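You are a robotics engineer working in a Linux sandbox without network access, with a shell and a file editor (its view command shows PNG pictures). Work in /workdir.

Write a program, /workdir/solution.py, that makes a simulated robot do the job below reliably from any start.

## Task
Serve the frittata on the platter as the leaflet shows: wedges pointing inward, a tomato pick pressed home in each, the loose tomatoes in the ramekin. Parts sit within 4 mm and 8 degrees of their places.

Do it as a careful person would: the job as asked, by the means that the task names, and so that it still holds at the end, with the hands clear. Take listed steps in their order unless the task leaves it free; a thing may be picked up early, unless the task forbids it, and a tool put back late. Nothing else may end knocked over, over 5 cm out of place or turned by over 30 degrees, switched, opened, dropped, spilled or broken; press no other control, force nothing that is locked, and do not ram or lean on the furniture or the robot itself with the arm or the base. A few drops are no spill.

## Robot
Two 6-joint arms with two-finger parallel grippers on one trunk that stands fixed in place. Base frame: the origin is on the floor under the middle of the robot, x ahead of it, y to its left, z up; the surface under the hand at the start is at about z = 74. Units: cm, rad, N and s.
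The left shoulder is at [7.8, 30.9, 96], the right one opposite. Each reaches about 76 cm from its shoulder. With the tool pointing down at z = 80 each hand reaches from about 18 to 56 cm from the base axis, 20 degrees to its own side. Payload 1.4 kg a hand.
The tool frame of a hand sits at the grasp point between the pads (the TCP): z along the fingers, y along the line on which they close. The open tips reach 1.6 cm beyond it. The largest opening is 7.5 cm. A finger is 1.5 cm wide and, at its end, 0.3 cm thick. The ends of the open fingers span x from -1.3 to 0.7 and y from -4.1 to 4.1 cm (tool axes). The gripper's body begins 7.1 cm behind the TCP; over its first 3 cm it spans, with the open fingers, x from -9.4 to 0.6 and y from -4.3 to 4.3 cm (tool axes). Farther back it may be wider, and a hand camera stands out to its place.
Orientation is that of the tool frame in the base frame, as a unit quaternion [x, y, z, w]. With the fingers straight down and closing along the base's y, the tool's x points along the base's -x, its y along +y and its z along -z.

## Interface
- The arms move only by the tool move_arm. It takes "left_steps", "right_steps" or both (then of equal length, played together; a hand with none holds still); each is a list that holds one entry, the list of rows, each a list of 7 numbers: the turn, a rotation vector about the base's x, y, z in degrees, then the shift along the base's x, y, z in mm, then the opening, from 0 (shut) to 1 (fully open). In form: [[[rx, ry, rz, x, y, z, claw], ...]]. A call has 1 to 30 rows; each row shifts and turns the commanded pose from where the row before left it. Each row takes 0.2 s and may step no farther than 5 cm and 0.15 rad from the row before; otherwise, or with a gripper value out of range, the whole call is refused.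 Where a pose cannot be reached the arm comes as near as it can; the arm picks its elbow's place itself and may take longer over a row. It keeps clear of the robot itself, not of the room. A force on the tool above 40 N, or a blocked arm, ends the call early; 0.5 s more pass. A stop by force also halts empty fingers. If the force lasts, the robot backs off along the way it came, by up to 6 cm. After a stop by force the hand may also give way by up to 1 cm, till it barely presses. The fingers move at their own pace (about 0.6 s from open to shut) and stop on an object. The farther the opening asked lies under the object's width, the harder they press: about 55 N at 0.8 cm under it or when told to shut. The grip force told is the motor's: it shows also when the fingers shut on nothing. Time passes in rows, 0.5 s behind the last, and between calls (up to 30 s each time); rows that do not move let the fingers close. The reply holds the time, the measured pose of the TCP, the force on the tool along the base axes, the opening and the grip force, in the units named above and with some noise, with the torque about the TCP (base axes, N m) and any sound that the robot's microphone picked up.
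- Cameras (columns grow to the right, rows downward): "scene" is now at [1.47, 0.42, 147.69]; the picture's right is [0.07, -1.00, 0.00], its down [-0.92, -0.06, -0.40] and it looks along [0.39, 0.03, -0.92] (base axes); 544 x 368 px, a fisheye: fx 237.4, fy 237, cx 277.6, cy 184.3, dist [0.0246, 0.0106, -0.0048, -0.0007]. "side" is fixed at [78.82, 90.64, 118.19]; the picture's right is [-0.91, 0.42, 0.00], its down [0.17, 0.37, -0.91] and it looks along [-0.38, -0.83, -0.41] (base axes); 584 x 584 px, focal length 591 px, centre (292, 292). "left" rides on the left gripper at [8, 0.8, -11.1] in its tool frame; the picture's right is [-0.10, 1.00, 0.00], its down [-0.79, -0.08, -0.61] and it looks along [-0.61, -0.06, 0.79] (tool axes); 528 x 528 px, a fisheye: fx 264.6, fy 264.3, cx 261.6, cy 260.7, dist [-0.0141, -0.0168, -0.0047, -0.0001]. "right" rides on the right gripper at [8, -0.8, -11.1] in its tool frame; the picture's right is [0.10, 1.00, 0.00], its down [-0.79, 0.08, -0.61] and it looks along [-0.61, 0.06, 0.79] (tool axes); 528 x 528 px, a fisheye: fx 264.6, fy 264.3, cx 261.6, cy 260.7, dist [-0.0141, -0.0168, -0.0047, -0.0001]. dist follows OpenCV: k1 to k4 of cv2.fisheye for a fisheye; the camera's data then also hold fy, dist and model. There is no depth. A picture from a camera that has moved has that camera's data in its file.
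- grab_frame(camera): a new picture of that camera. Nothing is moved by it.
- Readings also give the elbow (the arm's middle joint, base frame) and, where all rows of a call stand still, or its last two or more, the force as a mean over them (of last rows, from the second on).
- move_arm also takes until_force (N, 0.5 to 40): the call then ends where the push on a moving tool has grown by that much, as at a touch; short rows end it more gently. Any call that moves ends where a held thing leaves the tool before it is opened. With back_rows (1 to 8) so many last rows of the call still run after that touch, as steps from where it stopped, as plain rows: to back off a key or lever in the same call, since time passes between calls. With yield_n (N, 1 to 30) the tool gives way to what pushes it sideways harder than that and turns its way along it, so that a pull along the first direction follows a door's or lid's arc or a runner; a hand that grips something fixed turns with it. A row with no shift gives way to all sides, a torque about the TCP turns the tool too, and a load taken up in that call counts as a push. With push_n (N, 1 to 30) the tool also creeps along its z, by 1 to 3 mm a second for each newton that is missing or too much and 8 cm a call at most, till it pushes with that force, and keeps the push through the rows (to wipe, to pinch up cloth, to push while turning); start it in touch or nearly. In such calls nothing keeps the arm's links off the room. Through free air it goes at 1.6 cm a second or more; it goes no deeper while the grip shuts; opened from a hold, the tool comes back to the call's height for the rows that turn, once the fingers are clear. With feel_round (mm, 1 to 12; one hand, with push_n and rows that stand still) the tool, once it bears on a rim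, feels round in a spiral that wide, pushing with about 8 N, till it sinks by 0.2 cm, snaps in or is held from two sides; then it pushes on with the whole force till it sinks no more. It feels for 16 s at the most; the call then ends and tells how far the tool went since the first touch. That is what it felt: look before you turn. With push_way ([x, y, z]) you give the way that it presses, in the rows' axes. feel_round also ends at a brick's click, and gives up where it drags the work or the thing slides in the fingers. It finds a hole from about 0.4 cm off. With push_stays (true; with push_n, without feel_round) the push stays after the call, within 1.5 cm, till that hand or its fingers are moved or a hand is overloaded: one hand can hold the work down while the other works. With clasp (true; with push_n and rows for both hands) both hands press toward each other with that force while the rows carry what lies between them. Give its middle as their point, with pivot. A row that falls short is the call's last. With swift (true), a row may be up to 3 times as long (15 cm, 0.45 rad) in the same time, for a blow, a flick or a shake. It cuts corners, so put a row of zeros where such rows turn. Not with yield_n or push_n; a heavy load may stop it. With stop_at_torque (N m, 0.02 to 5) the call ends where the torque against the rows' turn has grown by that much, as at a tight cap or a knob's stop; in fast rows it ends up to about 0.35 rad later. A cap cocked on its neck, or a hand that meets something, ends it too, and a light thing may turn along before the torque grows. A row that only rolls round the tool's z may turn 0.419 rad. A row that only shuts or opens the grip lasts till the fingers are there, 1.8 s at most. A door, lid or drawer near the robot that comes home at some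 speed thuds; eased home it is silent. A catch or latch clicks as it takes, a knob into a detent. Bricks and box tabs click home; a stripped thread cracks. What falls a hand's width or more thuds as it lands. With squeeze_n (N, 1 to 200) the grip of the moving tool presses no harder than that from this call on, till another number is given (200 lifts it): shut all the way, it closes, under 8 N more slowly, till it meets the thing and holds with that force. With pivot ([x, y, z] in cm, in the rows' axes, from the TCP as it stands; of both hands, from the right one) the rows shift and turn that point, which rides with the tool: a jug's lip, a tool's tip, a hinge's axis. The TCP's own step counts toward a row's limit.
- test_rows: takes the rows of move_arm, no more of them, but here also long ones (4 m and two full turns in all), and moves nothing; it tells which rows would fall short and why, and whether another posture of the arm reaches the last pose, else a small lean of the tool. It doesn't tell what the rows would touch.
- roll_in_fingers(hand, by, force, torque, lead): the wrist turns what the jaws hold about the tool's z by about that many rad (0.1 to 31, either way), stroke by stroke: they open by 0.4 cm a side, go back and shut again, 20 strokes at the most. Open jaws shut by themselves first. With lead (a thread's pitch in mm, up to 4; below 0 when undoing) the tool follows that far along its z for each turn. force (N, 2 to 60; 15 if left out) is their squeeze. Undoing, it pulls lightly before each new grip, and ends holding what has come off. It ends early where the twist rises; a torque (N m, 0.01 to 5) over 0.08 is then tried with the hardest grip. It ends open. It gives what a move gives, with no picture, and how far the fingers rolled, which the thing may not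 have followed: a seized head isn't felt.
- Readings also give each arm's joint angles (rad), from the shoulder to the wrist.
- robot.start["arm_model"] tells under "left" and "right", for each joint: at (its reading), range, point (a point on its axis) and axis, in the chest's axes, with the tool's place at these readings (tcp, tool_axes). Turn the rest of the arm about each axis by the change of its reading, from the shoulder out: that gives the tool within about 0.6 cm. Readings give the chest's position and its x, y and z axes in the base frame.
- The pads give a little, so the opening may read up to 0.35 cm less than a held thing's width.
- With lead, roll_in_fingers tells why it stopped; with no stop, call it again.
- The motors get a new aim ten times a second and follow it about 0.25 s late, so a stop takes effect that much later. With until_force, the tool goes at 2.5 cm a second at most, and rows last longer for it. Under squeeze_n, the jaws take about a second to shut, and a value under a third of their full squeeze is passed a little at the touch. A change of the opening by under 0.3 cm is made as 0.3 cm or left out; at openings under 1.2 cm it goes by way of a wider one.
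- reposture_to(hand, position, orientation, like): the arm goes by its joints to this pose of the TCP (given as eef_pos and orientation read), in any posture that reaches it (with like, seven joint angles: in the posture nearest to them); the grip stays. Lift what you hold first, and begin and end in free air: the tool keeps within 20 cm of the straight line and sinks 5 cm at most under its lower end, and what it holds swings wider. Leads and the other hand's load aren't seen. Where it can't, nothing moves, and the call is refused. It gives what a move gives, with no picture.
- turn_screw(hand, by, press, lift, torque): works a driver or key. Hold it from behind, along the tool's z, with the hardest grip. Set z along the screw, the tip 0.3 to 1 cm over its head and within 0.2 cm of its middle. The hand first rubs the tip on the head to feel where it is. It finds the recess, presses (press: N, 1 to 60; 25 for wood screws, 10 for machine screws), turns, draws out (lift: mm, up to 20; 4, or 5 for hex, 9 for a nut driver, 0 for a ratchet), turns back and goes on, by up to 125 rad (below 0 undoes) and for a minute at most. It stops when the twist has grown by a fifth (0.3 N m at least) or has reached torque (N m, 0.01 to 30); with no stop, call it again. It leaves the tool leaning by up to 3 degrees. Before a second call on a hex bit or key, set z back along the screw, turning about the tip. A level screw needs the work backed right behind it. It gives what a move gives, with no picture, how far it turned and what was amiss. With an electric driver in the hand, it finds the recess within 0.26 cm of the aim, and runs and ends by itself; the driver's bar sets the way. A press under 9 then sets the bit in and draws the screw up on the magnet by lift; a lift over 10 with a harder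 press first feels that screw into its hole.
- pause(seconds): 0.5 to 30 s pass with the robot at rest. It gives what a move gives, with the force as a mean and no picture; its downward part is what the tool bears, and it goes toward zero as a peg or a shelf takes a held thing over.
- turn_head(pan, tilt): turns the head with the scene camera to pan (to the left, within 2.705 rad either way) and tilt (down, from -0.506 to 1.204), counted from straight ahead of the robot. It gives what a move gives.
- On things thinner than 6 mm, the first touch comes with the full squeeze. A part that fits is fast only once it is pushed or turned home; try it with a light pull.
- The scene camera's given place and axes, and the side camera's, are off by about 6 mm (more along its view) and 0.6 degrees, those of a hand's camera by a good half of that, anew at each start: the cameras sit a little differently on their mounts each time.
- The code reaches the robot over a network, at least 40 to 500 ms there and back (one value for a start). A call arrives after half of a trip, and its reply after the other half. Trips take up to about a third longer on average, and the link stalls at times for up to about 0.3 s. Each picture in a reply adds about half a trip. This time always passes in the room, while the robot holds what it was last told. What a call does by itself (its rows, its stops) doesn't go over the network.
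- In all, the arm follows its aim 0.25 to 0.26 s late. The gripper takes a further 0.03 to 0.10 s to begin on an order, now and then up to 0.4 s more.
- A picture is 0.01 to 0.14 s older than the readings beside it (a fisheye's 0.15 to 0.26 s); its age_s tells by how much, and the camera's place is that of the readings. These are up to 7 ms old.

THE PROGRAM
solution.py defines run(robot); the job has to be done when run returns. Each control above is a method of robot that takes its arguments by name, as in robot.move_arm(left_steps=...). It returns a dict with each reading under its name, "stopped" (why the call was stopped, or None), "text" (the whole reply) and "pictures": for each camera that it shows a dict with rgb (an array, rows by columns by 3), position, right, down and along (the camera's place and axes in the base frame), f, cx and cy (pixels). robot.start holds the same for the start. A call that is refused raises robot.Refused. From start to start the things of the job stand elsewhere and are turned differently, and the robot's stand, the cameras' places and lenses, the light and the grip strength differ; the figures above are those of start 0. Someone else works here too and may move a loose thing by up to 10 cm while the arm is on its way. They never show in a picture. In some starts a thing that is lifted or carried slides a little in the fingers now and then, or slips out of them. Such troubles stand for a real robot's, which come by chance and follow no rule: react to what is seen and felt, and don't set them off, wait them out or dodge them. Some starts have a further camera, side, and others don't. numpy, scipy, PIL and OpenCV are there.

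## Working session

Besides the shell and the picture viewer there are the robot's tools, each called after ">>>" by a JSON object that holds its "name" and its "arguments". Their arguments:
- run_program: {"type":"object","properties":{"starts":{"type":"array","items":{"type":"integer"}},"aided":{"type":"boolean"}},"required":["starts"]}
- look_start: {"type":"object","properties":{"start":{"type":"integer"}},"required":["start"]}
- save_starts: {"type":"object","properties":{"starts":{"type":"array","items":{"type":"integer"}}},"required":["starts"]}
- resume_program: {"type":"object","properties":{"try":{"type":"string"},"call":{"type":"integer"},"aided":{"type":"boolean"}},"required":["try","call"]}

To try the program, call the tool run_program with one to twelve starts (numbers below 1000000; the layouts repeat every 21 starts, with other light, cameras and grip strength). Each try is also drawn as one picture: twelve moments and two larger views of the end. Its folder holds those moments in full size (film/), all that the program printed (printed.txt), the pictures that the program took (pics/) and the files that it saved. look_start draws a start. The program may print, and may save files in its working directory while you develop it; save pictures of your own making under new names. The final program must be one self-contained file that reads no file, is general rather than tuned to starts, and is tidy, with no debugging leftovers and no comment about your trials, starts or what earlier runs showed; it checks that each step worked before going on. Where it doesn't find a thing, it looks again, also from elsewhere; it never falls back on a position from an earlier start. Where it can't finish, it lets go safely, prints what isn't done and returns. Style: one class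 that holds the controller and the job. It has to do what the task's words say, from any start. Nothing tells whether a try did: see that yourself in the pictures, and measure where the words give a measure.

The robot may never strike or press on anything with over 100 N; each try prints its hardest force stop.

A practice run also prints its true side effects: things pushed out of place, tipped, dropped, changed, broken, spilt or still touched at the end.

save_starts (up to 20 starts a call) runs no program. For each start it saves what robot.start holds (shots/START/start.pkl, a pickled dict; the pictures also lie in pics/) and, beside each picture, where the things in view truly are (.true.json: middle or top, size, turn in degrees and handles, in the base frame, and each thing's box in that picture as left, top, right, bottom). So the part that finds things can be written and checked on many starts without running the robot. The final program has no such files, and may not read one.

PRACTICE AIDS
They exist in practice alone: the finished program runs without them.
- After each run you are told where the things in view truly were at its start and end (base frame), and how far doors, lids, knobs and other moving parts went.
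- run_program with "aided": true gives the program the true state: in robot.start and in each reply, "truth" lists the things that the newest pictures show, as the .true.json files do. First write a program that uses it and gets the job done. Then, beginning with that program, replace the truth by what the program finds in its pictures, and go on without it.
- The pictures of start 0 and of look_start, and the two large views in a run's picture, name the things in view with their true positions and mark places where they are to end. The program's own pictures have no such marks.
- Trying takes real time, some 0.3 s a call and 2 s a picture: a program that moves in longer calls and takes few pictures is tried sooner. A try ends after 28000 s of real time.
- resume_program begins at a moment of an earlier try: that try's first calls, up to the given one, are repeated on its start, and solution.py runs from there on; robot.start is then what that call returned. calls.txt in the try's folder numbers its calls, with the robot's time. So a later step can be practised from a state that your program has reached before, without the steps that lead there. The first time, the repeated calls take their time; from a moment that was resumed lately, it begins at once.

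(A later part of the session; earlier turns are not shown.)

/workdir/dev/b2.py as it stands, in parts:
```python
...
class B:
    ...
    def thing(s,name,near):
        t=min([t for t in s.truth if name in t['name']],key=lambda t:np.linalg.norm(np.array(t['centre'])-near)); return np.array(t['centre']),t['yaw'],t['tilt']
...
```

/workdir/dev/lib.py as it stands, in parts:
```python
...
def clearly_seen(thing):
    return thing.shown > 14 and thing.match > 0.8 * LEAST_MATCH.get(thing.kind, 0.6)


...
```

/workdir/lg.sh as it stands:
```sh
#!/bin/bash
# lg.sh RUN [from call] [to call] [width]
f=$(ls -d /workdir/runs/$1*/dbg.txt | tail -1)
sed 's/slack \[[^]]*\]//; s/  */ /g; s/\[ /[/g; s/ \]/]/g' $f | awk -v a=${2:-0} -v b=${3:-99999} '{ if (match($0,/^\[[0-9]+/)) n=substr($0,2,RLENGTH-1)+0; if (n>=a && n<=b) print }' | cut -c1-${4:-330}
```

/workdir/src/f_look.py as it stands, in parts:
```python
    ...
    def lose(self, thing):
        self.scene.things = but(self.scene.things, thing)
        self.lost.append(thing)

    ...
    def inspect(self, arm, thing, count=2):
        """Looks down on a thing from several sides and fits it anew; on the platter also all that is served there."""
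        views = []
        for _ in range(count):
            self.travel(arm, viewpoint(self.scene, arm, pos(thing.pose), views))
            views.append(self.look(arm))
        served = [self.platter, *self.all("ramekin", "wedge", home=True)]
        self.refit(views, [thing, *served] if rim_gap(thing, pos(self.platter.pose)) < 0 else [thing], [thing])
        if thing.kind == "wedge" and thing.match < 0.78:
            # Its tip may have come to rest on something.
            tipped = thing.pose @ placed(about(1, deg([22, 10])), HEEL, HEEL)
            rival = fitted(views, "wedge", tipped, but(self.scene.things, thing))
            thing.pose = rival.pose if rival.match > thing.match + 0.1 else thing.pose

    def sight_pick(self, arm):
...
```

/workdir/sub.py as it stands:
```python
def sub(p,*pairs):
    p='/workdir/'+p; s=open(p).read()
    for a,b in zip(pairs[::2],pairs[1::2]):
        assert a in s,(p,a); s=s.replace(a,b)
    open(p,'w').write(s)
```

```bash
cd /workdir; python - <<'E'
from sub import sub
sub('src/f_look.py','''            thing.pose = rival.pose if rival.match > thing.match + 0.1 else thing.pose
''','''            if rival.match > thing.match + 0.1:
                thing.pose, thing.match = rival.pose, rival.match
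        if not clearly_seen(thing):
            self.lose(thing)
            raise RuntimeError("the %s is not seen clearly" % thing.kind)
''')
E
./lg.sh 043_start6 293 327 300 | grep -v "PARK\|SET_DOWN\|settle" | head -30; ./lg.sh 043_start6 354 380 300 | grep -v "PARK\|SET_DOWN\|settle";  ./lg.sh 043_start6 860 910 250 | grep -v "PARK\|SET_DOWN"
```

```text
[293 720s] INSPECT wedge d [0.02 0.06 -1.42 -0.07 0.46 0.01] m0.83/191 local [-0.48 -0.01 0.01] -1 platter [42.98 -2.94 73.99] 1.4 elev [79, 56]
[293 720s] STEP 12 {'ramekin': 1, 'tomato': 4, 'wedge': 1, 'pick': 0} 0 real 630
[293 720s] TAKE left wedge [43.18 -11.54 76.11] gap 6.4 cost 4.5 ybt [-90. -0. 34.] at [4.17 0. 0.3]
[295 726s] obs l | wedge [42.92 -12.23 76.09] -89.8 d[0.01 -0.04 0.22 -0.26 -0.7 -0.01] m0.63/89 true [43.1, -11.6, 76.1] -90.0/0
[302 744s] fingers 5.01 (5.04, 1.9)
 TEXT 303 stopped in row 1 (left hand): the held thing left the tool; the commanded pose is now the measured one
[304 746s] fingers 0.00 14 (1.58, 0.2)
[305 746s] obs l | wedge [42.92 -12.23 76.09] -89.8 d[0. 0. 0. 0. 0. 0.] m0.09/69 true [42.3, -11.3, 76.1] -108.0/0
[306 750s] release [43.2 -12.02 76.09] -88.6 gap 1.8 cost 0.3
[308 753s] obs l | platter [42.98 -2.94 73.99] 1.4 d[0. 0. 0. 0. 0. 0.] m0.83/35 true [43.0, -3.0, 74.8] -89.0/0 | HELD [4.17 -0.07 -1.1] at [42.95 -12.06 77.22] d[0. 0. 0. 0. 0. 0.] m0.10/80 b35 true [42.0, -11.2, 76.1] -112.0/0
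[314 768s] fingers 1.80 (1.8, 0.0)
[319 779s] INSPECT wedge d [0. 0. 0. 0. 0. 0.] m0.11/191 local [0. -0. -0.] 0 platter [42.98 -2.94 73.99] 1.4 elev [78, 56]
[319 779s] PRINT trying again: the wedge is not where it was
[319 779s] STEP 13 {'ramekin': 1, 'tomato': 4, 'wedge': 1, 'pick': 0} 0 real 676
[319 779s] RECOVER
[319 779s] SEEK
[327 801s] TAKE left wedge [41.88 -11.08 76.1] gap 6.4 cost 7.2 ybt [-117. -1. 38.] at [4.24 -0. 0.3]
[354 863s] INSPECT wedge d [0.02 0.07 1.12 0.03 0.25 0.01] m0.81/194 local [-0.24 0.06 0.01] 1 platter [42.96 -2.94 73.99] 1.3 elev [79, 56]
[354 863s] STEP 14 {'ramekin': 1, 'tomato': 4, 'wedge': 1, 'pick': 0} 0 real 747
[354 863s] TAKE left wedge [44.99 35.75 76.55] gap 6.4 cost 1.8 ybt [24. 0. 23.] at [4.03 0. 0.3]
[357 876s] obs l | wedge [45.02 35.87 76.53] 23.2 d[-0.09 0.03 -0.4 0.04 0.12 -0.02] m0.99/100 true [45.0, 35.8, 76.5] 23.0/0
[360 883s] fingers 5.01 (5.04, 2.6)
[362 884s] fingers 0.00 14 (4.8, 12.4)
[363 884s] obs l | wedge [45.12 35.92 76.49] 23.8 d[-0.03 0.02 0.51 0.09 0.05 -0.04] m0.93/90 true [45.0, 35.8, 76.5] 24.0/0
[364 888s] release [50.72 1.78 76.09] 31.3 gap 6.6 cost 1.8
[366 894s] obs l | platter [42.96 -2.94 73.99] 1.3 d[0. 0. 0. 0. 0. 0.] m1.00/38 true [43.0, -3.0, 74.8] -89.0/0 | HELD [3.95 0.01 0.07] at [50.95 2.55 79.28] d[0.81 -0.89 -0.2 0. -0.01 0.09] m0.95/88 b22 true [50.8, 2.5, 79.5] 31.0/2
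[366 894s] PRINT trying again: the wedge cannot be set down as it is held
[366 894s] STEP 15 {'ramekin': 1, 'tomato': 4, 'wedge': 2, 'pick': 0} 0 real 775
[366 894s] RECOVER
[367 897s] LAY_ASIDE
[367 897s] release [35. 40. 75.27] 105.9 gap 6.6 cost 1.3
[370 907s] obs l | HELD [3.97 0.02 0.16] at [35.7 40.36 80.71] d[0.1 -1.23 0.11 0.03 0. 0.08] m0.82/88 b21 true [35.7, 40.1, 80.7] 106.0/2
[370 907s] release [35. 40. 75.27] 105.9 gap 6.6 cost 0.0
[375 919s] fingers 6.60 (6.6, 0.1)
[377 922s] obs l | wedge [35. 39.9 75.32] 106.7 d[0.02 0. 0.83 0. -0.1 0.05] m0.91/100 true [35.2, 39.6, 75.3] 106.0/0
[377 922s] TAKE left wedge [35. 39.9 75.32] gap 6.4 cost 1.1 ybt [107. -0. 34.] at [4.17 0. 0.3]
[379 926s] obs l | wedge [35.07 39.81 75.33] 106.4 d[0.04 0.01 -0.25 0.07 -0.09 0.01] m0.89/100 true [35.2, 39.6, 75.3] 106.0/0
[862 2058s] INSPECT wedge d [0.15 0. 0.28 0. -0.04 0.01] m0.76/304 local [-0.05 0.09 -0.01] 0 platter [43.14 -3.02 74.] 1.3 elev [86, 56]
[862 2058s] STEP 33 {'ramekin': 1, 'tomato': 4, 'wedge': 5, 'pick': 0} 5 real 1930
[862 2058s] TAKE right pick [77.92 -29.23 75.19] gap 3.2 cost 10.4 ybt [-11. 16. 53.] at [-0.24 0.03 0.26]
[865 2071s] obs r | pick [77.61 -29.24 75.19] -6.0 d[6.35 -0.2 0.33 -0.32 -0.01 -0.] m0.86/59 true [52.1, -8.0, 79.1] -168.0/0
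[867 2077s] settle r 2 [-0.08 -0.15 0.2]
[871 2088s] settle r 4 [0.05 -0.03 -0.28]
[872 2088s] fingers 2.31 (2.29, 0.0)
[873 2090s] fingers 2.01 (1.98, 0.1)
[874 2091s] fingers 1.70 (1.78, 0.0)
[875 2093s] fingers 1.50 (1.47, 0.0)
[876 2094s] fingers 3.20 (3.19, 0.1)
[877 2097s] PRINT trying again: the grip on the pick failed
[877 2097s] STEP 34 {'ramekin': 1, 'tomato': 4, 'wedge': 6, 'pick': 0} 5 real 1953
[877 2097s] RECOVER
[877 2097s] SEEK
[884 2116s] PRINT trying again: no pick can be reached
[884 2116s] STEP 35 {'ramekin': 1, 'tomato': 4, 'wedge': 6, 'pick': 0} 5 real 1967
[884 2116s] RECOVER
[884 2116s] SEEK
[890 2131s] PRINT trying again: no pick can be reached
[890 2131s] STEP 36 {'ramekin': 1, 'tomato': 4, 'wedge': 6, 'pick': 0} 5 real 1980
[890 2131s] RECOVER
[890 2131s] SEEK
[896 2145s] PRINT trying again: no pick can be reached
[896 2145s] STEP 37 {'ramekin': 1, 'tomato': 4, 'wedge': 6, 'pick': 0} 5 real 1991
[896 2145s] RECOVER
[896 2145s] SEEK
[902 2160s] PRINT trying again: no pick can be reached
[902 2160s] STEP 38 {'ramekin': 1, 'tomato': 4, 'wedge': 6, 'pick': 0} 5 real 2002
[902 2160s] RECOVER
[902 2160s] SEEK
[908 2174s] PRINT trying again: no pick can be reached
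[909 2181s] PRINT not in place: pick (1 of 6)
[910 2181s] TR end [43.0, -3.0, 74.8] -89.0 [(0, 0.0, 0.0, -2), (1, 0.1, -0.1, -1), (2, -0.0, -0.0, 0), (3, -0.2, -0.1, 0), (4, -0.1, 0.0, 1), (5, -0.1, 0.1, -1)]
```

```bash
cd /workdir; ls; wc -l src/*; cat src/a_geometry.py
```

```text
dev
lg.sh
mk.sh
ov.py
pics
rs.sh
runs
sh.py
shots
solution.py
src
src_bak1
src_bak2
src_bak3
src_bak4
src_bak5
src_bak6
src_bak7
src_bak8
start0
sub.py
tl.py
v
   420 src/a_geometry.py
   263 src/b_views.py
   279 src/b_wfind.py
    90 src/c_room.py
   414 src/d_plan.py
   213 src/e_motion.py
   161 src/f_look.py
   210 src/g_handle.py
   213 src/h_job.py
     4 src/z_run.py
  2267 total
"""Serves the frittata as the leaflet shows it.

The hands' cameras survey the table, and the same pictures calibrate the arms. The far side of the
platter is out of reach, so a hand draws it nearer first. The ramekin, the tomatoes, the wedges and
the picks then go onto it in the leaflet's order.
Lengths are in cm, angles in rad, forces in N; a pose is a 4 x 4 matrix in the base frame.
"""
import itertools
import re
from collections import Counter
from types import SimpleNamespace as Record

import cv2
import numpy as np
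from scipy import ndimage
from scipy.spatial import ConvexHull
from scipy.spatial.transform import Rotation

HANDS = ("left", "right")
TABLE = 74.0
UP = np.array([0.0, 0.0, 1.0])
DOWNWARD = np.diag([-1.0, 1.0, -1.0])
SECTOR = np.pi / 3
deg = np.radians


# ---------------------------------------------------------------- geometry

def norm(v):
    return np.linalg.norm(v, axis=-1)


def unit(v):
    return np.asarray(v, float) / (norm(v)[..., None] + 1e-12)


def wrap(angle, period=2 * np.pi):
    return (angle + period / 2) % period - period / 2


def heading(v):
    return np.arctan2(v[..., 1], v[..., 0])


def polar(angle):
    return np.stack([np.cos(angle), np.sin(angle), np.zeros_like(angle)], -1)


def about(axis, angle):
    """Rotation matrices about one of the coordinate axes."""
    out = np.zeros(np.shape(angle) + (3, 3))
    i, j = (axis + 1) % 3, (axis + 2) % 3
    out[..., axis, axis] = 1
    out[..., i, i] = out[..., j, j] = np.cos(angle)
    out[..., j, i] = np.sin(angle)
    out[..., i, j] = -np.sin(angle)
    return out


def turn(vector):
    return Rotation.from_rotvec(vector).as_matrix()


def turn_between(a, b):
    """The least rotation that takes direction a to direction b."""
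    return turn(unit(np.cross(a, b)) * np.arccos(np.clip(unit(a) @ unit(b), -1, 1)))


def pose(rotation, position):
    out = np.zeros(np.broadcast_shapes(np.shape(rotation)[:-2], np.shape(position)[:-1]) + (4, 4))
    out[..., :3, :3], out[..., :3, 3], out[..., 3, 3] = rotation, position, 1
    return out


def rot(frame):
    return frame[..., :3, :3]


def pos(frame):
    return frame[..., :3, 3]


def inverse(frame):
    back = np.swapaxes(rot(frame), -1, -2)
    return pose(back, -(back @ frame[..., :3, 3:])[..., 0])


def apply(frame, points):
    """Points of a frame, given in its parent; many frames take a list of points each."""
    offset = pos(frame) if np.ndim(points) == 1 or frame.ndim == 2 else pos(frame)[..., None, :]
    return np.asarray(points, float) @ np.swapaxes(rot(frame), -1, -2) + offset


def shifted(frame, by):
    return pose(rot(frame), pos(frame) + by)


def nudged(frame, twist):
    """The frame turned about its origin by twist[:3] and shifted by twist[3:]."""
    return pose(turn(twist[:3]) @ rot(frame), pos(frame) + twist[3:])


def twist_to(a, b):
    return np.r_[Rotation.from_matrix(rot(b) @ rot(a).T).as_rotvec(), pos(b) - pos(a)]


def placed(rotation, local, point):
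    """Poses with these rotations that bring their own point `local` to `point`."""
    return pose(rotation, point - (rotation @ np.asarray(local, float)[..., None])[..., 0])


def grid(*axes):
    return [a.ravel() for a in np.meshgrid(*axes, indexing="ij")]


def tool_rotation(yaw, bank, tilt):
    """Fingers down; tilt leans them away from the camera, bank lifts one finger over the other."""
    return about(2, yaw) @ about(0, bank) @ about(1, -np.asarray(tilt)) @ DOWNWARD


def backed(tool, height):
    """The tool drawn back between its fingers' faces, as steeply as can be."""
    closing = tool[..., :3, 1]
    return shifted(tool, height * unit(UP - closing * closing[..., 2:]))


def eased(count):
    t = np.arange(1, count + 1) / count
    return 1 - (1 - t) ** 2 * (1 + 2 * t)


def steady(count):
    steps = np.minimum(np.arange(1, count + 1), np.arange(count, 0, -1)).clip(0, 8)
    return np.cumsum(steps) / steps.sum()


# ---------------------------------------------------------------- arms

STIFFNESS = np.array([80.0, 80.0, 80.0, 10.0, 10.0, 10.0])
FULL_GAP = 7.5
# How an arm departs from its readings: joint offsets, sag per N m, play, the camera's seat, the base's place.
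FLAW_MEAN = np.r_[0, -5, -3, -10, 0, 0, 0, 0.85, -0.15, 6, 0, 7, -2, [0] * 14] / 1e3
FLAW_SPREAD = np.r_[8, 8, 8, 35, 30, 30, 0.1, 0.5, 0.6, 3, 8, 5, 1, [0.4] * 5, [5] * 3, [300] * 3, [3000] * 3] / 1e3
# How far a joint trails its command, in mrad: constant, friction, load, friction under load.
LAG_MEAN = np.array([[0, 8, 0, 0], [-2, 10.5, -0.4, 2.4], [-3, 11, 0, 1.5], [0, 19, 0, 3], [0, 19, 0, 0], [0, 16, 0, 0]])
LAG_SPREAD = np.array([2, 3, 0.3, 0.4] * 6)
# At rest only the turntable keeps some of its drive, which holds it to one side of its play.
REST_DRIVE = np.array([0.35, 0, 0, 0, 0, 0])
# How well the commanded pose is known after the robot has set it to the measured one, in (mm, mrad) squared.
OFFSET_DOUBT = np.diag([2.0, 2, 2, 6, 6, 6]) ** 2
# By how much a joint misses a small step, as it sticks and slips.
JITTER = np.array([1.2, 4, 5, 4, 3, 3]) / 1e3


def read_arm(start, hand):
    """The arm's dimensions and limits: a turntable, three parallel joints, a side joint and a roll."""
    model, used = start["arm_model"][hand], [0, 1, 3, 4, 5, 6]
    chest = np.round(start["chest position"], 1)
    point, axis, at = (np.array(model[key], float)[used] for key in ("point", "axis", "at"))
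    point += chest
    tool, outward = np.array(model["tool_axes"]).T, np.cross(axis[1], UP)
    sign = np.sign([axis[0, 2], 1, 1, 1, axis[4] @ outward, -axis[5] @ tool[:, 2]])
    forearm = point[3] - point[2]
    bend = at[1] + at[2] - np.arctan2(forearm @ outward, forearm[2])
    zero = np.array([0, 0, bend, -bend, np.pi / 2, 0])
    reach = np.linalg.lstsq(np.c_[axis[4], -axis[5]], point[5] - point[4], rcond=None)[0][0]
    wrist = point[4] + reach * axis[4]
    limits = (np.array(model["range"])[used] - zero[:, None]) * sign[:, None]
    arm = Record(name=hand, base=np.r_[point[0, :2], point[1, 2]], flaws=FLAW_MEAN, slack=np.zeros(6),
                 low=limits.min(1), high=limits.max(1),
                 links=[(point[1] - point[0]) @ outward, norm(point[2] - point[1]), norm(forearm), norm(wrist - point[3])],
                 tcp=(np.array(model["tcp"]) + chest - wrist) @ tool)
    # Whatever the flaws are, together they leave the fingertips within millimetres of their reading at the start.
    q = (at - zero) * sign
    lever = 100 * jacobian(arm, q)[:3]
    drift = np.hstack([lever, lever * joint_loads(arm, q), np.zeros((3, 12)), np.eye(3)])
    arm.flaws = arm.flaw_mean = np.r_[FLAW_MEAN[:24], -drift @ FLAW_MEAN]
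    arm.flaw_hold = np.diag(FLAW_SPREAD ** -2) + drift.T @ drift / 0.3 ** 2
    return arm


def skeleton(arm, q):
    """Shoulder, elbow, end of the forearm, wrist and the tool's pose."""
    outward, pitch = polar(q[..., 0]), np.cumsum(q[..., 1:4], -1)
    joints = [arm.base + arm.flaws[24:] + arm.links[0] * outward]
    for i in range(3):
        along = np.sin(pitch[..., i, None]) * outward + np.cos(pitch[..., i, None]) * UP
        joints.append(joints[-1] + arm.links[i + 1] * along)
    rotation = (about(2, q[..., 0]) @ about(1, pitch[..., 2] - np.pi) @ about(0, q[..., 4])
                @ about(2, q[..., 5]) @ DOWNWARD)
    return (*joints, pose(rotation, joints[-1] + rotation @ arm.tcp))


def tool_pose(arm, q):
    return skeleton(arm, q)[-1]


def joint_angles(arm, tool):
    wrist = pos(tool) - rot(tool) @ arm.tcp - arm.base - arm.flaws[24:]
    yaw = heading(wrist)
    m = about(2, -yaw) @ rot(tool) @ DOWNWARD
    pitch = np.arctan2(m[..., 0, 2], m[..., 2, 2]) + np.pi
    offset, upper, fore, link = arm.links
    x = norm(wrist[..., :2]) - offset - link * np.sin(pitch)
    z = wrist[..., 2] - link * np.cos(pitch)
    elbow = np.arccos(np.clip((x * x + z * z - upper ** 2 - fore ** 2) / (2 * upper * fore), -1, 1))
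    shoulder = np.arctan2(x, z) - np.arctan2(fore * np.sin(elbow), upper + fore * np.cos(elbow))
    return np.stack([yaw, shoulder, elbow, pitch - shoulder - elbow, -np.arcsin(np.clip(m[..., 1, 2], -1, 1)),
                     np.arctan2(m[..., 1, 0], m[..., 1, 1])], -1)


def read_angles(arm, tool):
    """The joint angles that belong to a pose as the robot reports it."""
    return joint_angles(arm, shifted(tool, arm.flaws[24:]))


def joint_room(arm, q):
    """How far the joints are from their stops and the elbow from being stretched; below 0 is too near."""
    return np.minimum(np.minimum(q - arm.low, arm.high - q).min(-1) - 0.09, q[..., 2] - 0.28)


def joint_loads(arm, q):
    """The torque of gravity on each joint, in N m."""
    shoulder, elbow, end, wrist, tool = skeleton(arm, q)
    centres = np.array([(shoulder + elbow) / 2, (elbow + end) / 2, (end + wrist) / 2, wrist + rot(tool) @ [0.3, 0, 5.5]])
    weights = np.outer([1.3, 1.0, 0.45, 0.9], -0.0981 * UP)
    across = polar(q[0] + np.pi / 2)
    side = about(2, q[0]) @ about(1, q[1:4].sum() - np.pi)[:, 0]
    hinges = [(shoulder, across, 0), (elbow, across, 1), (end, across, 2), (wrist, side, 3), (wrist, -tool[:3, 2], 3)]
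    return np.array([0] + [np.cross(centres[i:] - at, weights[i:]).sum(0) @ axis for at, axis, i in hinges])


def joint_flaws(flaws, loads, way):
    """True joint angles less their readings."""
    return flaws[:6] + flaws[6:12] * loads + flaws[12:18] * way


def jacobian(arm, q, point=(0, 0, 0)):
    """Per joint: the shift of a point of the tool in m, then the tool's turn in its own axes."""
    here, there = tool_pose(arm, q), tool_pose(arm, q + 1e-4 * np.eye(6))
    shift = (apply(there, point) - apply(here, point)) / 100
    return np.hstack([shift, Rotation.from_matrix(rot(here).T @ rot(there)).as_rotvec()]).T * 1e4


def trim(arm, q, goal, point):
    """A small step toward a pose, judged at a point of the tool, by only those joints that are worth their jitter."""
    tool, weights = tool_pose(arm, q), np.array([1, 1, 0.5, 3, 3, 3])
    lack = weights * np.r_[apply(goal, point) - apply(tool, point), twist_to(tool, goal)[:3] @ rot(tool)]
    levers = (weights * [100, 100, 100, 1, 1, 1])[:, None] * jacobian(arm, q, point)
    choices = np.array(list(itertools.product((0, 1), repeat=6)))
    steps = np.linalg.pinv(levers * choices[:, None]) @ lack
    return steps[np.argmin(norm(lack - steps @ levers.T) ** 2 + choices @ (norm(levers.T) * JITTER) ** 2 + norm(steps) ** 2)]


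def lag_terms(arm, q, way):
    """What the trailing of the joints is linear in: their friction, and an offset of the commanded pose."""
    loads, terms = joint_loads(arm, q), np.zeros((6, 30))
    for j in range(6):
        terms[j, 4 * j:4 * j + 4] = 1, way[j], loads[j], way[j] * abs(loads[j])
    jac = jacobian(arm, q)
    terms[:, 24:] = np.linalg.solve(jac.T @ jac + 1e-4 * np.eye(6), jac.T)
    return terms


def command_for(arm, reading, drive):
    """The command under which the joints stand at a reading, driven by these shares of their friction."""
    return reading + lag_terms(arm, reading, drive) @ arm.lag / 1e3


# ---------------------------------------------------------------- shapes

def ring(radius, z, count=32):
    return radius * polar(np.arange(count) * 2 * np.pi / count) + z * UP


def convex(points, tint=None, radius=None, hollow=False):
    """A convex part; one with a tint is looked for in pictures, one with a radius is a ball."""
    points = np.asarray(points, float)
    middle = points.mean(0)
    return Record(points=points, tint=tint, radius=radius, hollow=hollow, middle=middle, size=norm(points - middle).max(),
                  planes=np.unique(ConvexHull(points).equations.round(4), axis=0))


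def ball(radius, tint=None, at=0.0):
    rings = [ring(radius * np.cos(a), radius * np.sin(a), 10) for a in deg([-75, -45, -15, 15, 45, 75])]
    return convex(at + np.vstack(rings), tint, radius)


def prism(corners, bottom, top, tint=None):
    return convex([[x, y, z] for z in (bottom, top) for x, y in corners], tint)


def dish(low_radius, bottom, high_radius, top, tint, count):
    return convex(np.vstack([ring(low_radius, bottom, count), ring(high_radius, top, count)]), tint, hollow=True)


def slab(length, width, height, corner, tint):
    arcs = [(np.sign(np.cos(a)) * (length / 2 - corner) + corner * np.cos(a), np.sign(np.sin(a)) * (width / 2 - corner) + corner * np.sin(a))
            for a in deg(np.add.outer([0, 90, 180, 270], [1, 30, 60, 89]).ravel())]
    return prism(arcs, 0, height, tint)


def pick_parts(at):
    """A tomato, the green slice under it, the stick and its knob."""
    return [ball(1.17, "red", at), convex(at + np.vstack([ring(1.33, -1.82), ring(1.33, -1.28)]), "green"),
            convex(at + np.vstack([ring(0.14, 3.3, 6), ring(0.14, -2.9, 6), PICK_TIP])), ball(0.35, None, at + 3.37 * UP)]


RIM = 14.71
FLOOR = 0.8
WEDGE_PLACE = 9.08
# Half of a wedge's outline, at mid height and at its faces; the edges between are rounded off.
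WEDGE_OUTLINE = np.array([[(-4.32, 0.05), (-4.18, 0.235), (3.85, 2.485), (4.02, 2.39), (4.27, 1.2), (4.36, 0)],
                          [(-4.23, 0.01), (-4.13, 0.15), (3.8, 2.4), (3.94, 2.34), (4.18, 1.2), (4.27, 0)]])
HOLE = np.array([1.35, 0.0, 1.3])
HEEL = np.array([4.2, 0.0, -1.3])
PICK_TIP = np.array([0.0, 0.0, -3.85])
PICK_SEAT = HOLE + 1.85 * UP
SHAPES = {
    "platter": [dish(13.85, 0.2, RIM, 1.63, "white", 120), dish(3.72, FLOOR, 3.72, 1.3, None, 32)],
    "board": [slab(23.6, 22.6, 1.2, 2.0, "brown")],
    "holder": [slab(8.8, 15.0, 2.5, 0.6, "brown")],
    "tray": [slab(4.8, 21.8, 0.6, 1.6, "white")],
    "ramekin": [dish(3.5, 0.07, 4.3, 3.34, "blue", 48)],
    "tomato": [ball(1.17, "red")],
    "wedge": [convex([(x, side * y, z) for i, z in ((1, -1.24), (0, -1.15), (0, 1.18), (1, 1.27))
                      for x, y in WEDGE_OUTLINE[i] for side in (1, -1)], "egg")],
    "pick": pick_parts(0.0),
}
PIERCED_WEDGE = SHAPES["wedge"] + pick_parts(PICK_SEAT)
# Hollow things as lines in their section (radius, height, radius, height, half thickness).
SECTIONS = {"platter": [(0, 0.4, 13.5, 0.4, 0.35), (13.8, 0.3, 14.35, 1.2, 0.38), (3.88, 0.4, 3.88, 1.0, 0.2)],
            "ramekin": [(0, 0.2, 3.2, 0.2, 0.2), (3.2, 0.2, 4.1, 3.2, 0.2)]}

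# A finger from its tip backward: z, front edge, back edge, thickness.
FINGER = np.array([[1.6, 0.55, 0.0, 0.3], [0.9, 0.62, -0.7, 0.38], [0.0, 0.7, -1.7, 0.5], [-0.8, 0.75, -2.55, 0.7],
                   [-2.0, 0.8, -3.9, 1.25], [-3.5, 0.9, -5.5, 1.95], [-5.0, 1.0, -8.5, 2.6], [-6.5, 1.0, -9.0, 2.6]])
PAD = np.array([0.05, 0.0, 1.0])
FINGERTIP = np.array([0.2, 0.0, 1.3])
FINGER_PARTS = [(side, convex([[x, side * y, z] for z, front, back, thick in rows for x in (front, back) for y in (0, thick)]))
                for side in (1, -1) for rows in (FINGER[:4], FINGER[3:6], FINGER[5:] * [1, 1, 0.6, 1])]
FINGER_EDGES = np.array([[np.interp(-z, -FINGER[:, 0], FINGER[:, i]), 0, z] for i in (1, 2) for z in np.arange(1.6, -2.5, -0.1)])
PALM_PARTS = [prism([(-9.4, -4.5), (-9.4, 4.5), (0.9, 4.5), (0.9, -4.5)], -10, -6.5), prism(ring(3.2, 0, 12)[:, :2] - [4.4, 0], -20, -8)]


def hand_spheres():
    """The hand as rows of x, y, z, radius, and the side to which each one moves as the fingers open."""
    rows = []
    for z in np.r_[1.6:-1:-0.5, -1.5:-7:-1.0]:
        front, back, thick = (np.interp(-z, -FINGER[:, 0], FINGER[:, i]) for i in (1, 2, 3))
        for x in np.linspace(back, front, 2 + int((front - back) / (0.8 if z > -1 else 1.5))):
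            rows += [(x, side * y, z, 0 if z > -1 else 0.15, side) for side in (1, -1) for y in (0, thick)]
    rows += [(x, y, z, 1.2, 0) for x, y, z in zip(*grid(np.linspace(-8.4, -0.2, 6), np.linspace(-3.5, 3.5, 5), [-7.4, -9.3]))]
    rows += [(-4.4, 0, z, 3.6, 0) for z in (-11.5, -14, -16.5)] + [(x, 0, -12, 1.2, 0) for x in (0, 2, 4, 6)]
    return np.array(rows + [(8.9, y, -12, 1.7, 0) for y in (-0.8, 0.8)])


HAND = hand_spheres()


def hand_points(tool, gap, spheres=HAND):
    return apply(tool, spheres[:, :3] + np.multiply.outer(np.multiply.outer(gap, spheres[:, 4] / 2), [0, 1, 0]))


def true_angles(arm, reading=None, way=None):
    reading, way = (arm.reading, arm.way) if reading is None else (reading, way)
    return reading + joint_flaws(arm.flaws, joint_loads(arm, reading), way) + arm.slack


def true_pose(arm):
    return tool_pose(arm, true_angles(arm))


def hand_parts(tool, gap):
    fingers = [(part, tool @ pose(np.eye(3), [0, side * gap / 2, 0])) for side, part in FINGER_PARTS]
    return fingers + [(part, tool) for part in PALM_PARTS]


def link_spheres(arm, q):
    """Centres and radii of spheres that fill the arm's links."""
    shoulder, elbow, end, wrist, _ = skeleton(arm, q)
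    spans = [(shoulder, elbow, (0.4, 0.6, 0.8, 1.0), 5.0), (elbow, end, (0.2, 0.4, 0.6, 0.8), 4.8), (end, wrist, (0, 0.6), 4.2)]
    return (np.stack([a + t * (b - a) for a, b, steps, _ in spans for t in steps], -2),
            np.array([radius for _, _, steps, radius in spans for _ in steps]))


def arm_spheres(arm, q):
    """A coarse hull of a whole arm, to keep the two arms apart."""
    links, radii = link_spheres(arm, q)
    hand = [[-4.4, 0, -14], [-4.2, 0, -7], [-1, 0, -1], [7, 0, -12]]
    return np.concatenate([links, apply(tool_pose(arm, q), hand)], -2), np.r_[radii, 5, 7.5, 5, 4]


def distance_to(thing, points):
    """Signed distance from points to a thing, good up to a few cm."""
    local = apply(inverse(thing.pose), points)
    if thing.kind in SECTIONS:
        flat, out = np.c_[norm(local[:, :2]), local[:, 2]], []
        for r0, z0, r1, z1, thick in SECTIONS[thing.kind]:
            offset, span = flat - [r0, z0], np.array([r1 - r0, z1 - z0])
            out.append(norm(offset - np.outer(np.clip(offset @ span / (span @ span), 0, 1), span)) - thick)
        if thing.kind == "platter":
            aside = flat[:, 0] * np.sin(wrap(heading(local), SECTOR))
            out.append(norm(np.c_[aside, flat[:, 0] - np.clip(flat[:, 0], 4, 14), np.maximum(flat[:, 1] - 0.95, 0)]) - 0.25)
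        return np.min(out, 0)
    return np.min([norm(local - part.middle) - part.radius if part.radius
                   else (local @ part.planes[:, :3].T + part.planes[:, 3]).max(1) for part in thing.parts], 0)


def parts_of(things):
    return [(part, thing.pose) for thing in things for part in thing.parts]


def corners(thing):
    return np.vstack([part.points for part in thing.parts])


def pierced(thing):
    return len(thing.parts) == len(PIERCED_WEDGE)
```

```bash
cd /workdir; cat src/b_views.py
```

```text
# ---------------------------------------------------------------- pictures

# A pixel is described by how yellow, how red and how bright it is; a tint is a direction in that space.
TINTS = {"red": (0, 1, 0), "egg": (1, -1.5, 0), "green": (0.4, -1, 0), "blue": (-1, 0, -0.2), "white": (-1, 0, 0),
         "brown": (0, 4, -0.1)}
# By how much a tint must exceed the table's to count at all, and to count in full.
RAMPS = {"red": (0.3, 0.6), "egg": (0.08, 0.25), "green": (0.04, 0.14), "blue": (0.5, 0.65), "white": (0.06, 0.18),
         "brown": (0.05, 0.3)}
LENS_CIRCLE = 272
JOINT_SLACK = 0.0025
EDGE_DOUBT = 0.8


def camera_pose(picture):
    axes = np.array([picture[key] for key in ("right", "down", "along")]).T
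    return pose(Rotation.from_matrix(axes).as_matrix(), picture["position"])


def make_view(picture, arm, other):
    """A picture of a hand's camera, with its colours, its place and how far the robot lets it see."""
    red, green, blue = cv2.split(np.log(cv2.GaussianBlur(picture["rgb"].astype(np.float32), (0, 0), 0.7) + 4))
    view = Record(arm=arm, rgb=picture["rgb"], colour=cv2.merge([(red + green) / 2 - blue, red - green, (red + green + blue) / 3]),
                  focal=np.array([picture["f"], picture["fy"]]), centre=np.array([picture["cx"], picture["cy"]]),
                  dist=picture["dist"], reading=read_angles(arm, camera_pose(picture) @ inverse(arm.seat)),
                  way=arm.way, slack=np.zeros(6))
    view.loads = joint_loads(arm, view.reading)
    view.tool, view.eye = mounted(view, arm.flaws)
    height, width = view.rgb.shape[:2]
    pixels = np.stack(np.meshgrid(np.arange(1, width, 2.0), np.arange(1, height, 2.0)), -1)
    rays = rays_of(view, pixels.reshape(-1, 2))
    depth = np.where(norm(pixels - view.centre).ravel() < LENS_CIRCLE, np.inf, 0)
    for part, frame in hand_parts(view.tool, arm.gap) + hand_parts(true_pose(other), other.gap):
        depth = np.minimum(depth, entry(part, frame, pos(view.eye), rays, 0.2))
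    mount = apply(true_pose(other), [[2, 0, -12], [8, 0, -12]]), (3, 3)
    for spheres in (link_spheres(arm, view.reading), link_spheres(other, true_angles(other)), mount):
        for centre, radius in zip(*spheres):
            depth = np.minimum(depth, ball_entry(centre - pos(view.eye), radius + 0.5, rays))
    view.depth = np.pad(depth.reshape(pixels.shape[:2])[2:-2, 2:-2], 2).astype(np.float32)
    return view


def mounted(view, flaws):
    """The poses of the tool and of the camera, had the arm these flaws."""
    tool = tool_pose(view.arm, view.reading + joint_flaws(flaws, view.loads, view.way) + view.slack)
    tool = shifted(tool, flaws[24:] - view.arm.flaws[24:])
    return tool, tool @ view.arm.seat @ pose(turn(flaws[18:21]), flaws[21:24])


def remount(views):
    """Forgets what a fit has told of the hands' own places in these views."""
    for view in views:
        view.slack = np.zeros(6)
        view.tool, view.eye = mounted(view, view.arm.flaws)


def lens(view, angle):
    return 1 + np.polyval([*view.dist[::-1], 0], angle ** 2)


def project(view, points):
    local = (points - pos(view.eye)) @ rot(view.eye)
    aside = norm(local[..., :2]) + 1e-9
    angle = np.arctan2(aside, local[..., 2])
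    return local[..., :2] * (angle * lens(view, np.minimum(angle, 1.2)) / aside)[..., None] * view.focal + view.centre


def rays_of(view, pixels):
    flat = (pixels - view.centre) / view.focal
    angle = bent = norm(flat)
    for _ in range(4):
        angle = bent / lens(view, np.minimum(angle, 1.2))
    return np.c_[unit(flat) * np.sin(angle)[:, None], np.cos(angle)] @ rot(view.eye).T


def sample(image, pixels, mode=cv2.INTER_LINEAR):
    """The image's values at any array of pixels."""
    count = pixels.size // 2
    rows = np.resize((pixels - 0.5).astype(np.float32), (count // 512 + 1, 512, 2))
    values = cv2.remap(image, rows, None, mode, borderMode=cv2.BORDER_REPLICATE)
    return values.reshape(-1, *image.shape[2:])[:count].reshape(pixels.shape[:-1] + image.shape[2:]).astype(np.float32)


def ball_entry(centre, radius, rays):
    along = rays @ centre
    inside = radius ** 2 - centre @ centre + along ** 2
    return np.where((inside > 0) & (along > 0), along - np.sqrt(np.abs(inside)), np.inf)


def entry(part, frame, eye, rays, pad=0.0):
    """How far rays from the eye go until they enter the part."""
    eye, rays = apply(inverse(frame), eye), rays @ rot(frame)
    if part.radius:
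        return ball_entry(part.middle - eye, part.radius + pad, rays)
    out = np.full(len(rays), np.inf)
    aside = part.middle - eye
    near = norm(np.cross(rays, aside)) < part.size + pad + 0.5
    slope = rays[near] @ part.planes[:, :3].T + 1e-9
    cut = -(part.planes[:, :3] @ eye + part.planes[:, 3] - pad) / slope
    first, last = np.where(slope < 0, cut, 0).max(1, initial=0), np.where(slope > 0, cut, np.inf).min(1, initial=np.inf)
    through_opening = part.hollow & (np.abs(eye[2] + first * rays[near, 2] - part.points[:, 2].max() - pad) < 0.01)
    out[near] = np.where(first < last, np.where(through_opening, last, first), np.inf)
    return out


def in_sight(view, points, blockers=(), pad=0.03):
    """The pixels of points, and which of the points neither the robot nor a blocking part hides."""
    pixels, away = project(view, points), points - pos(view.eye)
    seen = sample(view.depth, pixels / 2, cv2.INTER_NEAREST) > norm(away)
    for part, frame in blockers:
        if seen.any():
            seen[seen] = entry(part, frame, pos(view.eye), unit(away[seen]), pad) > norm(away[seen])
    return pixels, seen


def outline(part, eye):
    """Points on the part's silhouette as seen from the eye, with their tangents."""
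    count = int(np.clip(14 * part.size + 20, 36, 130))
    ahead = unit(part.middle - eye)
    right = unit(np.cross(ahead, [0.3, 0.5, 0.8]))
    down = np.cross(ahead, right)
    if part.radius:
        sine, circle = min(part.radius / norm(part.middle - eye), 1), ring(1, 0, count)[:, :2]
        return (part.middle + part.radius * (np.sqrt(1 - sine ** 2) * circle @ [right, down] - sine * ahead),
                circle @ [down, -right])
    away = part.points - eye
    flat = away @ np.c_[right, down] / np.maximum(away @ ahead, 0.01)[:, None]
    hull = part.points[cv2.convexHull(flat.astype(np.float32), returnPoints=False)[:, 0]]
    sides = np.roll(hull, -1, 0) - hull
    ends = np.r_[0, np.cumsum(norm(unit(hull + sides - eye) - unit(hull - eye)))]
    spots = (np.arange(count) + 0.5) / count * ends[-1]
    k = np.searchsorted(ends, spots) - 1
    return hull[k] + sides[k] * ((spots - ends[k]) / np.diff(ends)[k])[:, None], unit(sides[k])


def peaks(responses, steps):
    """Where each row has its maximum, between samples, and how high that is."""
    i, rows = np.clip(responses.argmax(1), 1, len(steps) - 2), np.arange(len(responses))
    before, top, after = responses[rows, i - 1], responses[rows, i], responses[rows, i + 1]
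    return steps[i] + np.clip((before - after) / np.minimum(2 * (before - 2 * top + after), -1e-9), -1, 1) * (steps[1] - steps[0]), top


def shade(view, tint, pixels):
    """How strongly pixels show a tint, with no heed to shades that lie far beyond its range."""
    low, high = RAMPS[tint]
    return np.clip((sample(view.colour, pixels) - view.arm.table) @ TINTS[tint], 2 * low - high, 2 * high - low)


def find_edges(view, tint, pixels, normals, width):
    """Along each normal: the offset at which the tint ends, and how sharply it does."""
    steps = np.arange(-2.5 * width - 2, 2.5 * width + 2.01, 0.5)
    lines = pixels[:, None] + steps[:, None] * normals[:, None]
    lines = lines + np.array([-1, 0, 1])[:, None, None, None] * (normals[:, None, ::-1] * [1, -1])
    shades, rgb = shade(view, tint, lines).mean(0), sample(view.rgb, lines).mean(0)
    drop = np.pad(shades[:, :-6] - shades[:, 6:], ((0, 0), (3, 3)))
    rough, strength = peaks(drop * np.exp(-0.5 * (steps / (1.5 * width)) ** 2), steps)
    change = np.pad(norm(rgb[:, :-4] - rgb[:, 4:]), ((0, 0), (2, 2)))
    return peaks(change * np.exp(-0.5 * ((steps - rough[:, None]) / 1.5) ** 2), steps)[0], strength


def best_shift(view, pieces, reach):
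    """The shift in the picture, within reach, that lays the pieces of an outline best on the edges of their tints."""
    shifts = np.stack(grid(*[np.arange(-reach, reach + 1, 2.0)] * 2), -1)
    drop = np.hstack([shade(view, tint, pixels + shifts[:, None] - 3 * normals) - shade(view, tint, pixels + shifts[:, None] + 3 * normals)
                      for _, pixels, normals, tint in pieces])
    return shifts[np.argmax(np.clip(drop, -0.3, 0.3).mean(1) - 0.03 * (norm(shifts) / reach) ** 2)]


def trace(view, thing, width, others=(), reach=0):
    """The visible outline of a thing: its own points, where the picture shows them, the normals, the contrast."""
    eye, own = apply(inverse(thing.pose), pos(view.eye)), [part for part in thing.parts if part.tint]
    pieces = []
    for part in own:
        points, tangents = outline(part, eye)
        spot = unit(apply(thing.pose, part.middle) - pos(view.eye))
        blockers = [(other, thing.pose) for other in own if other is not part]
        for other, frame in others:
            away = apply(frame, other.middle) - pos(view.eye)
            if norm(np.cross(away, spot)) < other.size + part.size * norm(away) / norm(part.middle - eye) + 0.5:
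                blockers.append((other, frame))
        pixels, seen = in_sight(view, apply(thing.pose, points), blockers, 0.025 * width)
        normals = unit(project(view, apply(thing.pose, points + 0.02 * tangents)) - pixels)[:, ::-1] * [1, -1]
        normals *= np.sign((normals * (pixels - project(view, apply(thing.pose, part.middle)))).sum(1))[:, None]
        if seen.any():
            pieces.append((points[seen], pixels[seen], normals[seen], part.tint))
    if sum(len(piece[0]) for piece in pieces) < 10:
        return None
    points, pixels, normals = (np.concatenate([piece[i] for piece in pieces]) for i in range(3))
    shift = best_shift(view, pieces, reach) if reach else 0
    offsets, strength = np.hstack([find_edges(view, tint, at + shift, out, width) for _, at, out, tint in pieces])
    return Record(view=view, thing=thing, points=points, pixels=pixels + shift + offsets[:, None] * normals,
                  normals=normals, strength=strength)


def misses(sighting):
    """By how many pixels the outline misses the edges, and how that changes as its points move."""
    points = apply(sighting.thing.pose, sighting.points)
    errors = ((project(sighting.view, points + np.vstack([[0, 0, 0], 1e-3 * np.eye(3)])[:, None]) - sighting.pixels) * sighting.normals).sum(-1)
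    return errors[0], points, (errors[1:] - errors[0]).T * 1e3


def on_edge(sighting):
    errors, _, slopes = misses(sighting)
    return (np.abs(errors) < 0.9 + 0.04 * norm(slopes)) & (sighting.strength > 0.08)


def adjust(views, things, widths, others=(), reach=0, arms=()):
    """Fits the poses of things to their outlines in the views; given arms, it fits their flaws as well.

    Each thing is held to thing.anchor with thing.hold, a weight matrix on its twist. It gets thing.due,
    the number of its outline's points in sight, thing.shown, those that lie on an edge, their share, thing.match,
    and thing.sides, the number of views that bear it out.
    """
    spans = [slice(6 * i, 6 * i + 6) for i in range(len(things))]
    first = 6 * len(things)
    flaw_spans = {arm.name: np.arange(27) + first + 27 * i for i, arm in enumerate(arms)}
    slack_spans = [np.arange(6) + first + 27 * len(arms) + 6 * i for i in range(len(views) if arms else 0)]
    size = first + 27 * len(arms) + 6 * len(slack_spans)
    for width in widths:
        sightings = [(i, j, trace(view, thing, width, parts_of([t for t in [*things, *others] if t is not thing]), reach))
                     for i, view in enumerate(views) for j, thing in enumerate(things)]
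        sightings = [entry for entry in sightings if entry[2]]
        for loose in (8, 3, 1.5, 1, 1) if reach else (2, 1, 1):
            normal, pull = 1e-6 * np.eye(size), np.zeros(size)
            for thing, span in zip(things, spans):
                normal[span, span] += thing.hold
                pull[span] -= thing.hold @ twist_to(thing.anchor, thing.pose)
            for arm in arms:
                span = flaw_spans[arm.name]
                normal[np.ix_(span, span)] += arm.flaw_hold
                pull[span] -= arm.flaw_hold @ (arm.flaws - arm.flaw_mean)
            levers = []
            for view, span in zip(views, slack_spans):
                normal[span, span] += JOINT_SLACK ** -2
                pull[span] -= view.slack / JOINT_SLACK ** 2
                lever = np.array([twist_to(view.eye, mounted(view, view.arm.flaws + step)[1]) for step in 1e-5 * np.eye(27)]).T * 1e5
                levers.append(np.hstack([lever, lever[:, :6]]))
            for i, j, sighting in sightings:
                errors, points, slopes = misses(sighting)
                terms, index = np.hstack([np.cross(points - pos(things[j].pose), slopes), slopes]), np.r_[spans[j]]
                if arms:
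                    terms = np.hstack([terms, -np.hstack([np.cross(points - pos(views[i].eye), slopes), slopes]) @ levers[i]])
                    index = np.r_[index, flaw_spans[views[i].arm.name], slack_spans[i]]
                weights = np.clip(sighting.strength / 0.15, 0, 1) / (1 + (errors / (0.6 * width * loose)) ** 2) / width ** 2
                # A whole outline may be found a little too wide or too narrow, which tells nothing of its distance.
                weights = np.diag(weights) - np.outer(weights, weights) / (weights.sum() + EDGE_DOUBT ** -2)
                normal[np.ix_(index, index)] += terms.T @ weights @ terms
                pull[index] -= terms.T @ weights @ errors
            step = np.linalg.solve(normal, pull)
            for thing, span in zip(things, spans):
                thing.pose = nudged(thing.pose, step[span])
            for arm in arms:
                arm.flaws = arm.flaws + step[flaw_spans[arm.name]]
            for view, span in zip(views, slack_spans):
                view.slack = view.slack + step[span]
                view.tool, view.eye = mounted(view, view.arm.flaws)
        reach = 0
    for thing in things:
        hits = [on_edge(sighting) for _, _, sighting in sightings if sighting.thing is thing]
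        thing.shown, thing.due = sum(hit.sum() for hit in hits), sum(len(hit) for hit in hits)
        thing.match, thing.sides = thing.shown / max(thing.due, 1), sum(hit.sum() > 9 and hit.mean() > 0.5 for hit in hits)
    return sightings
```

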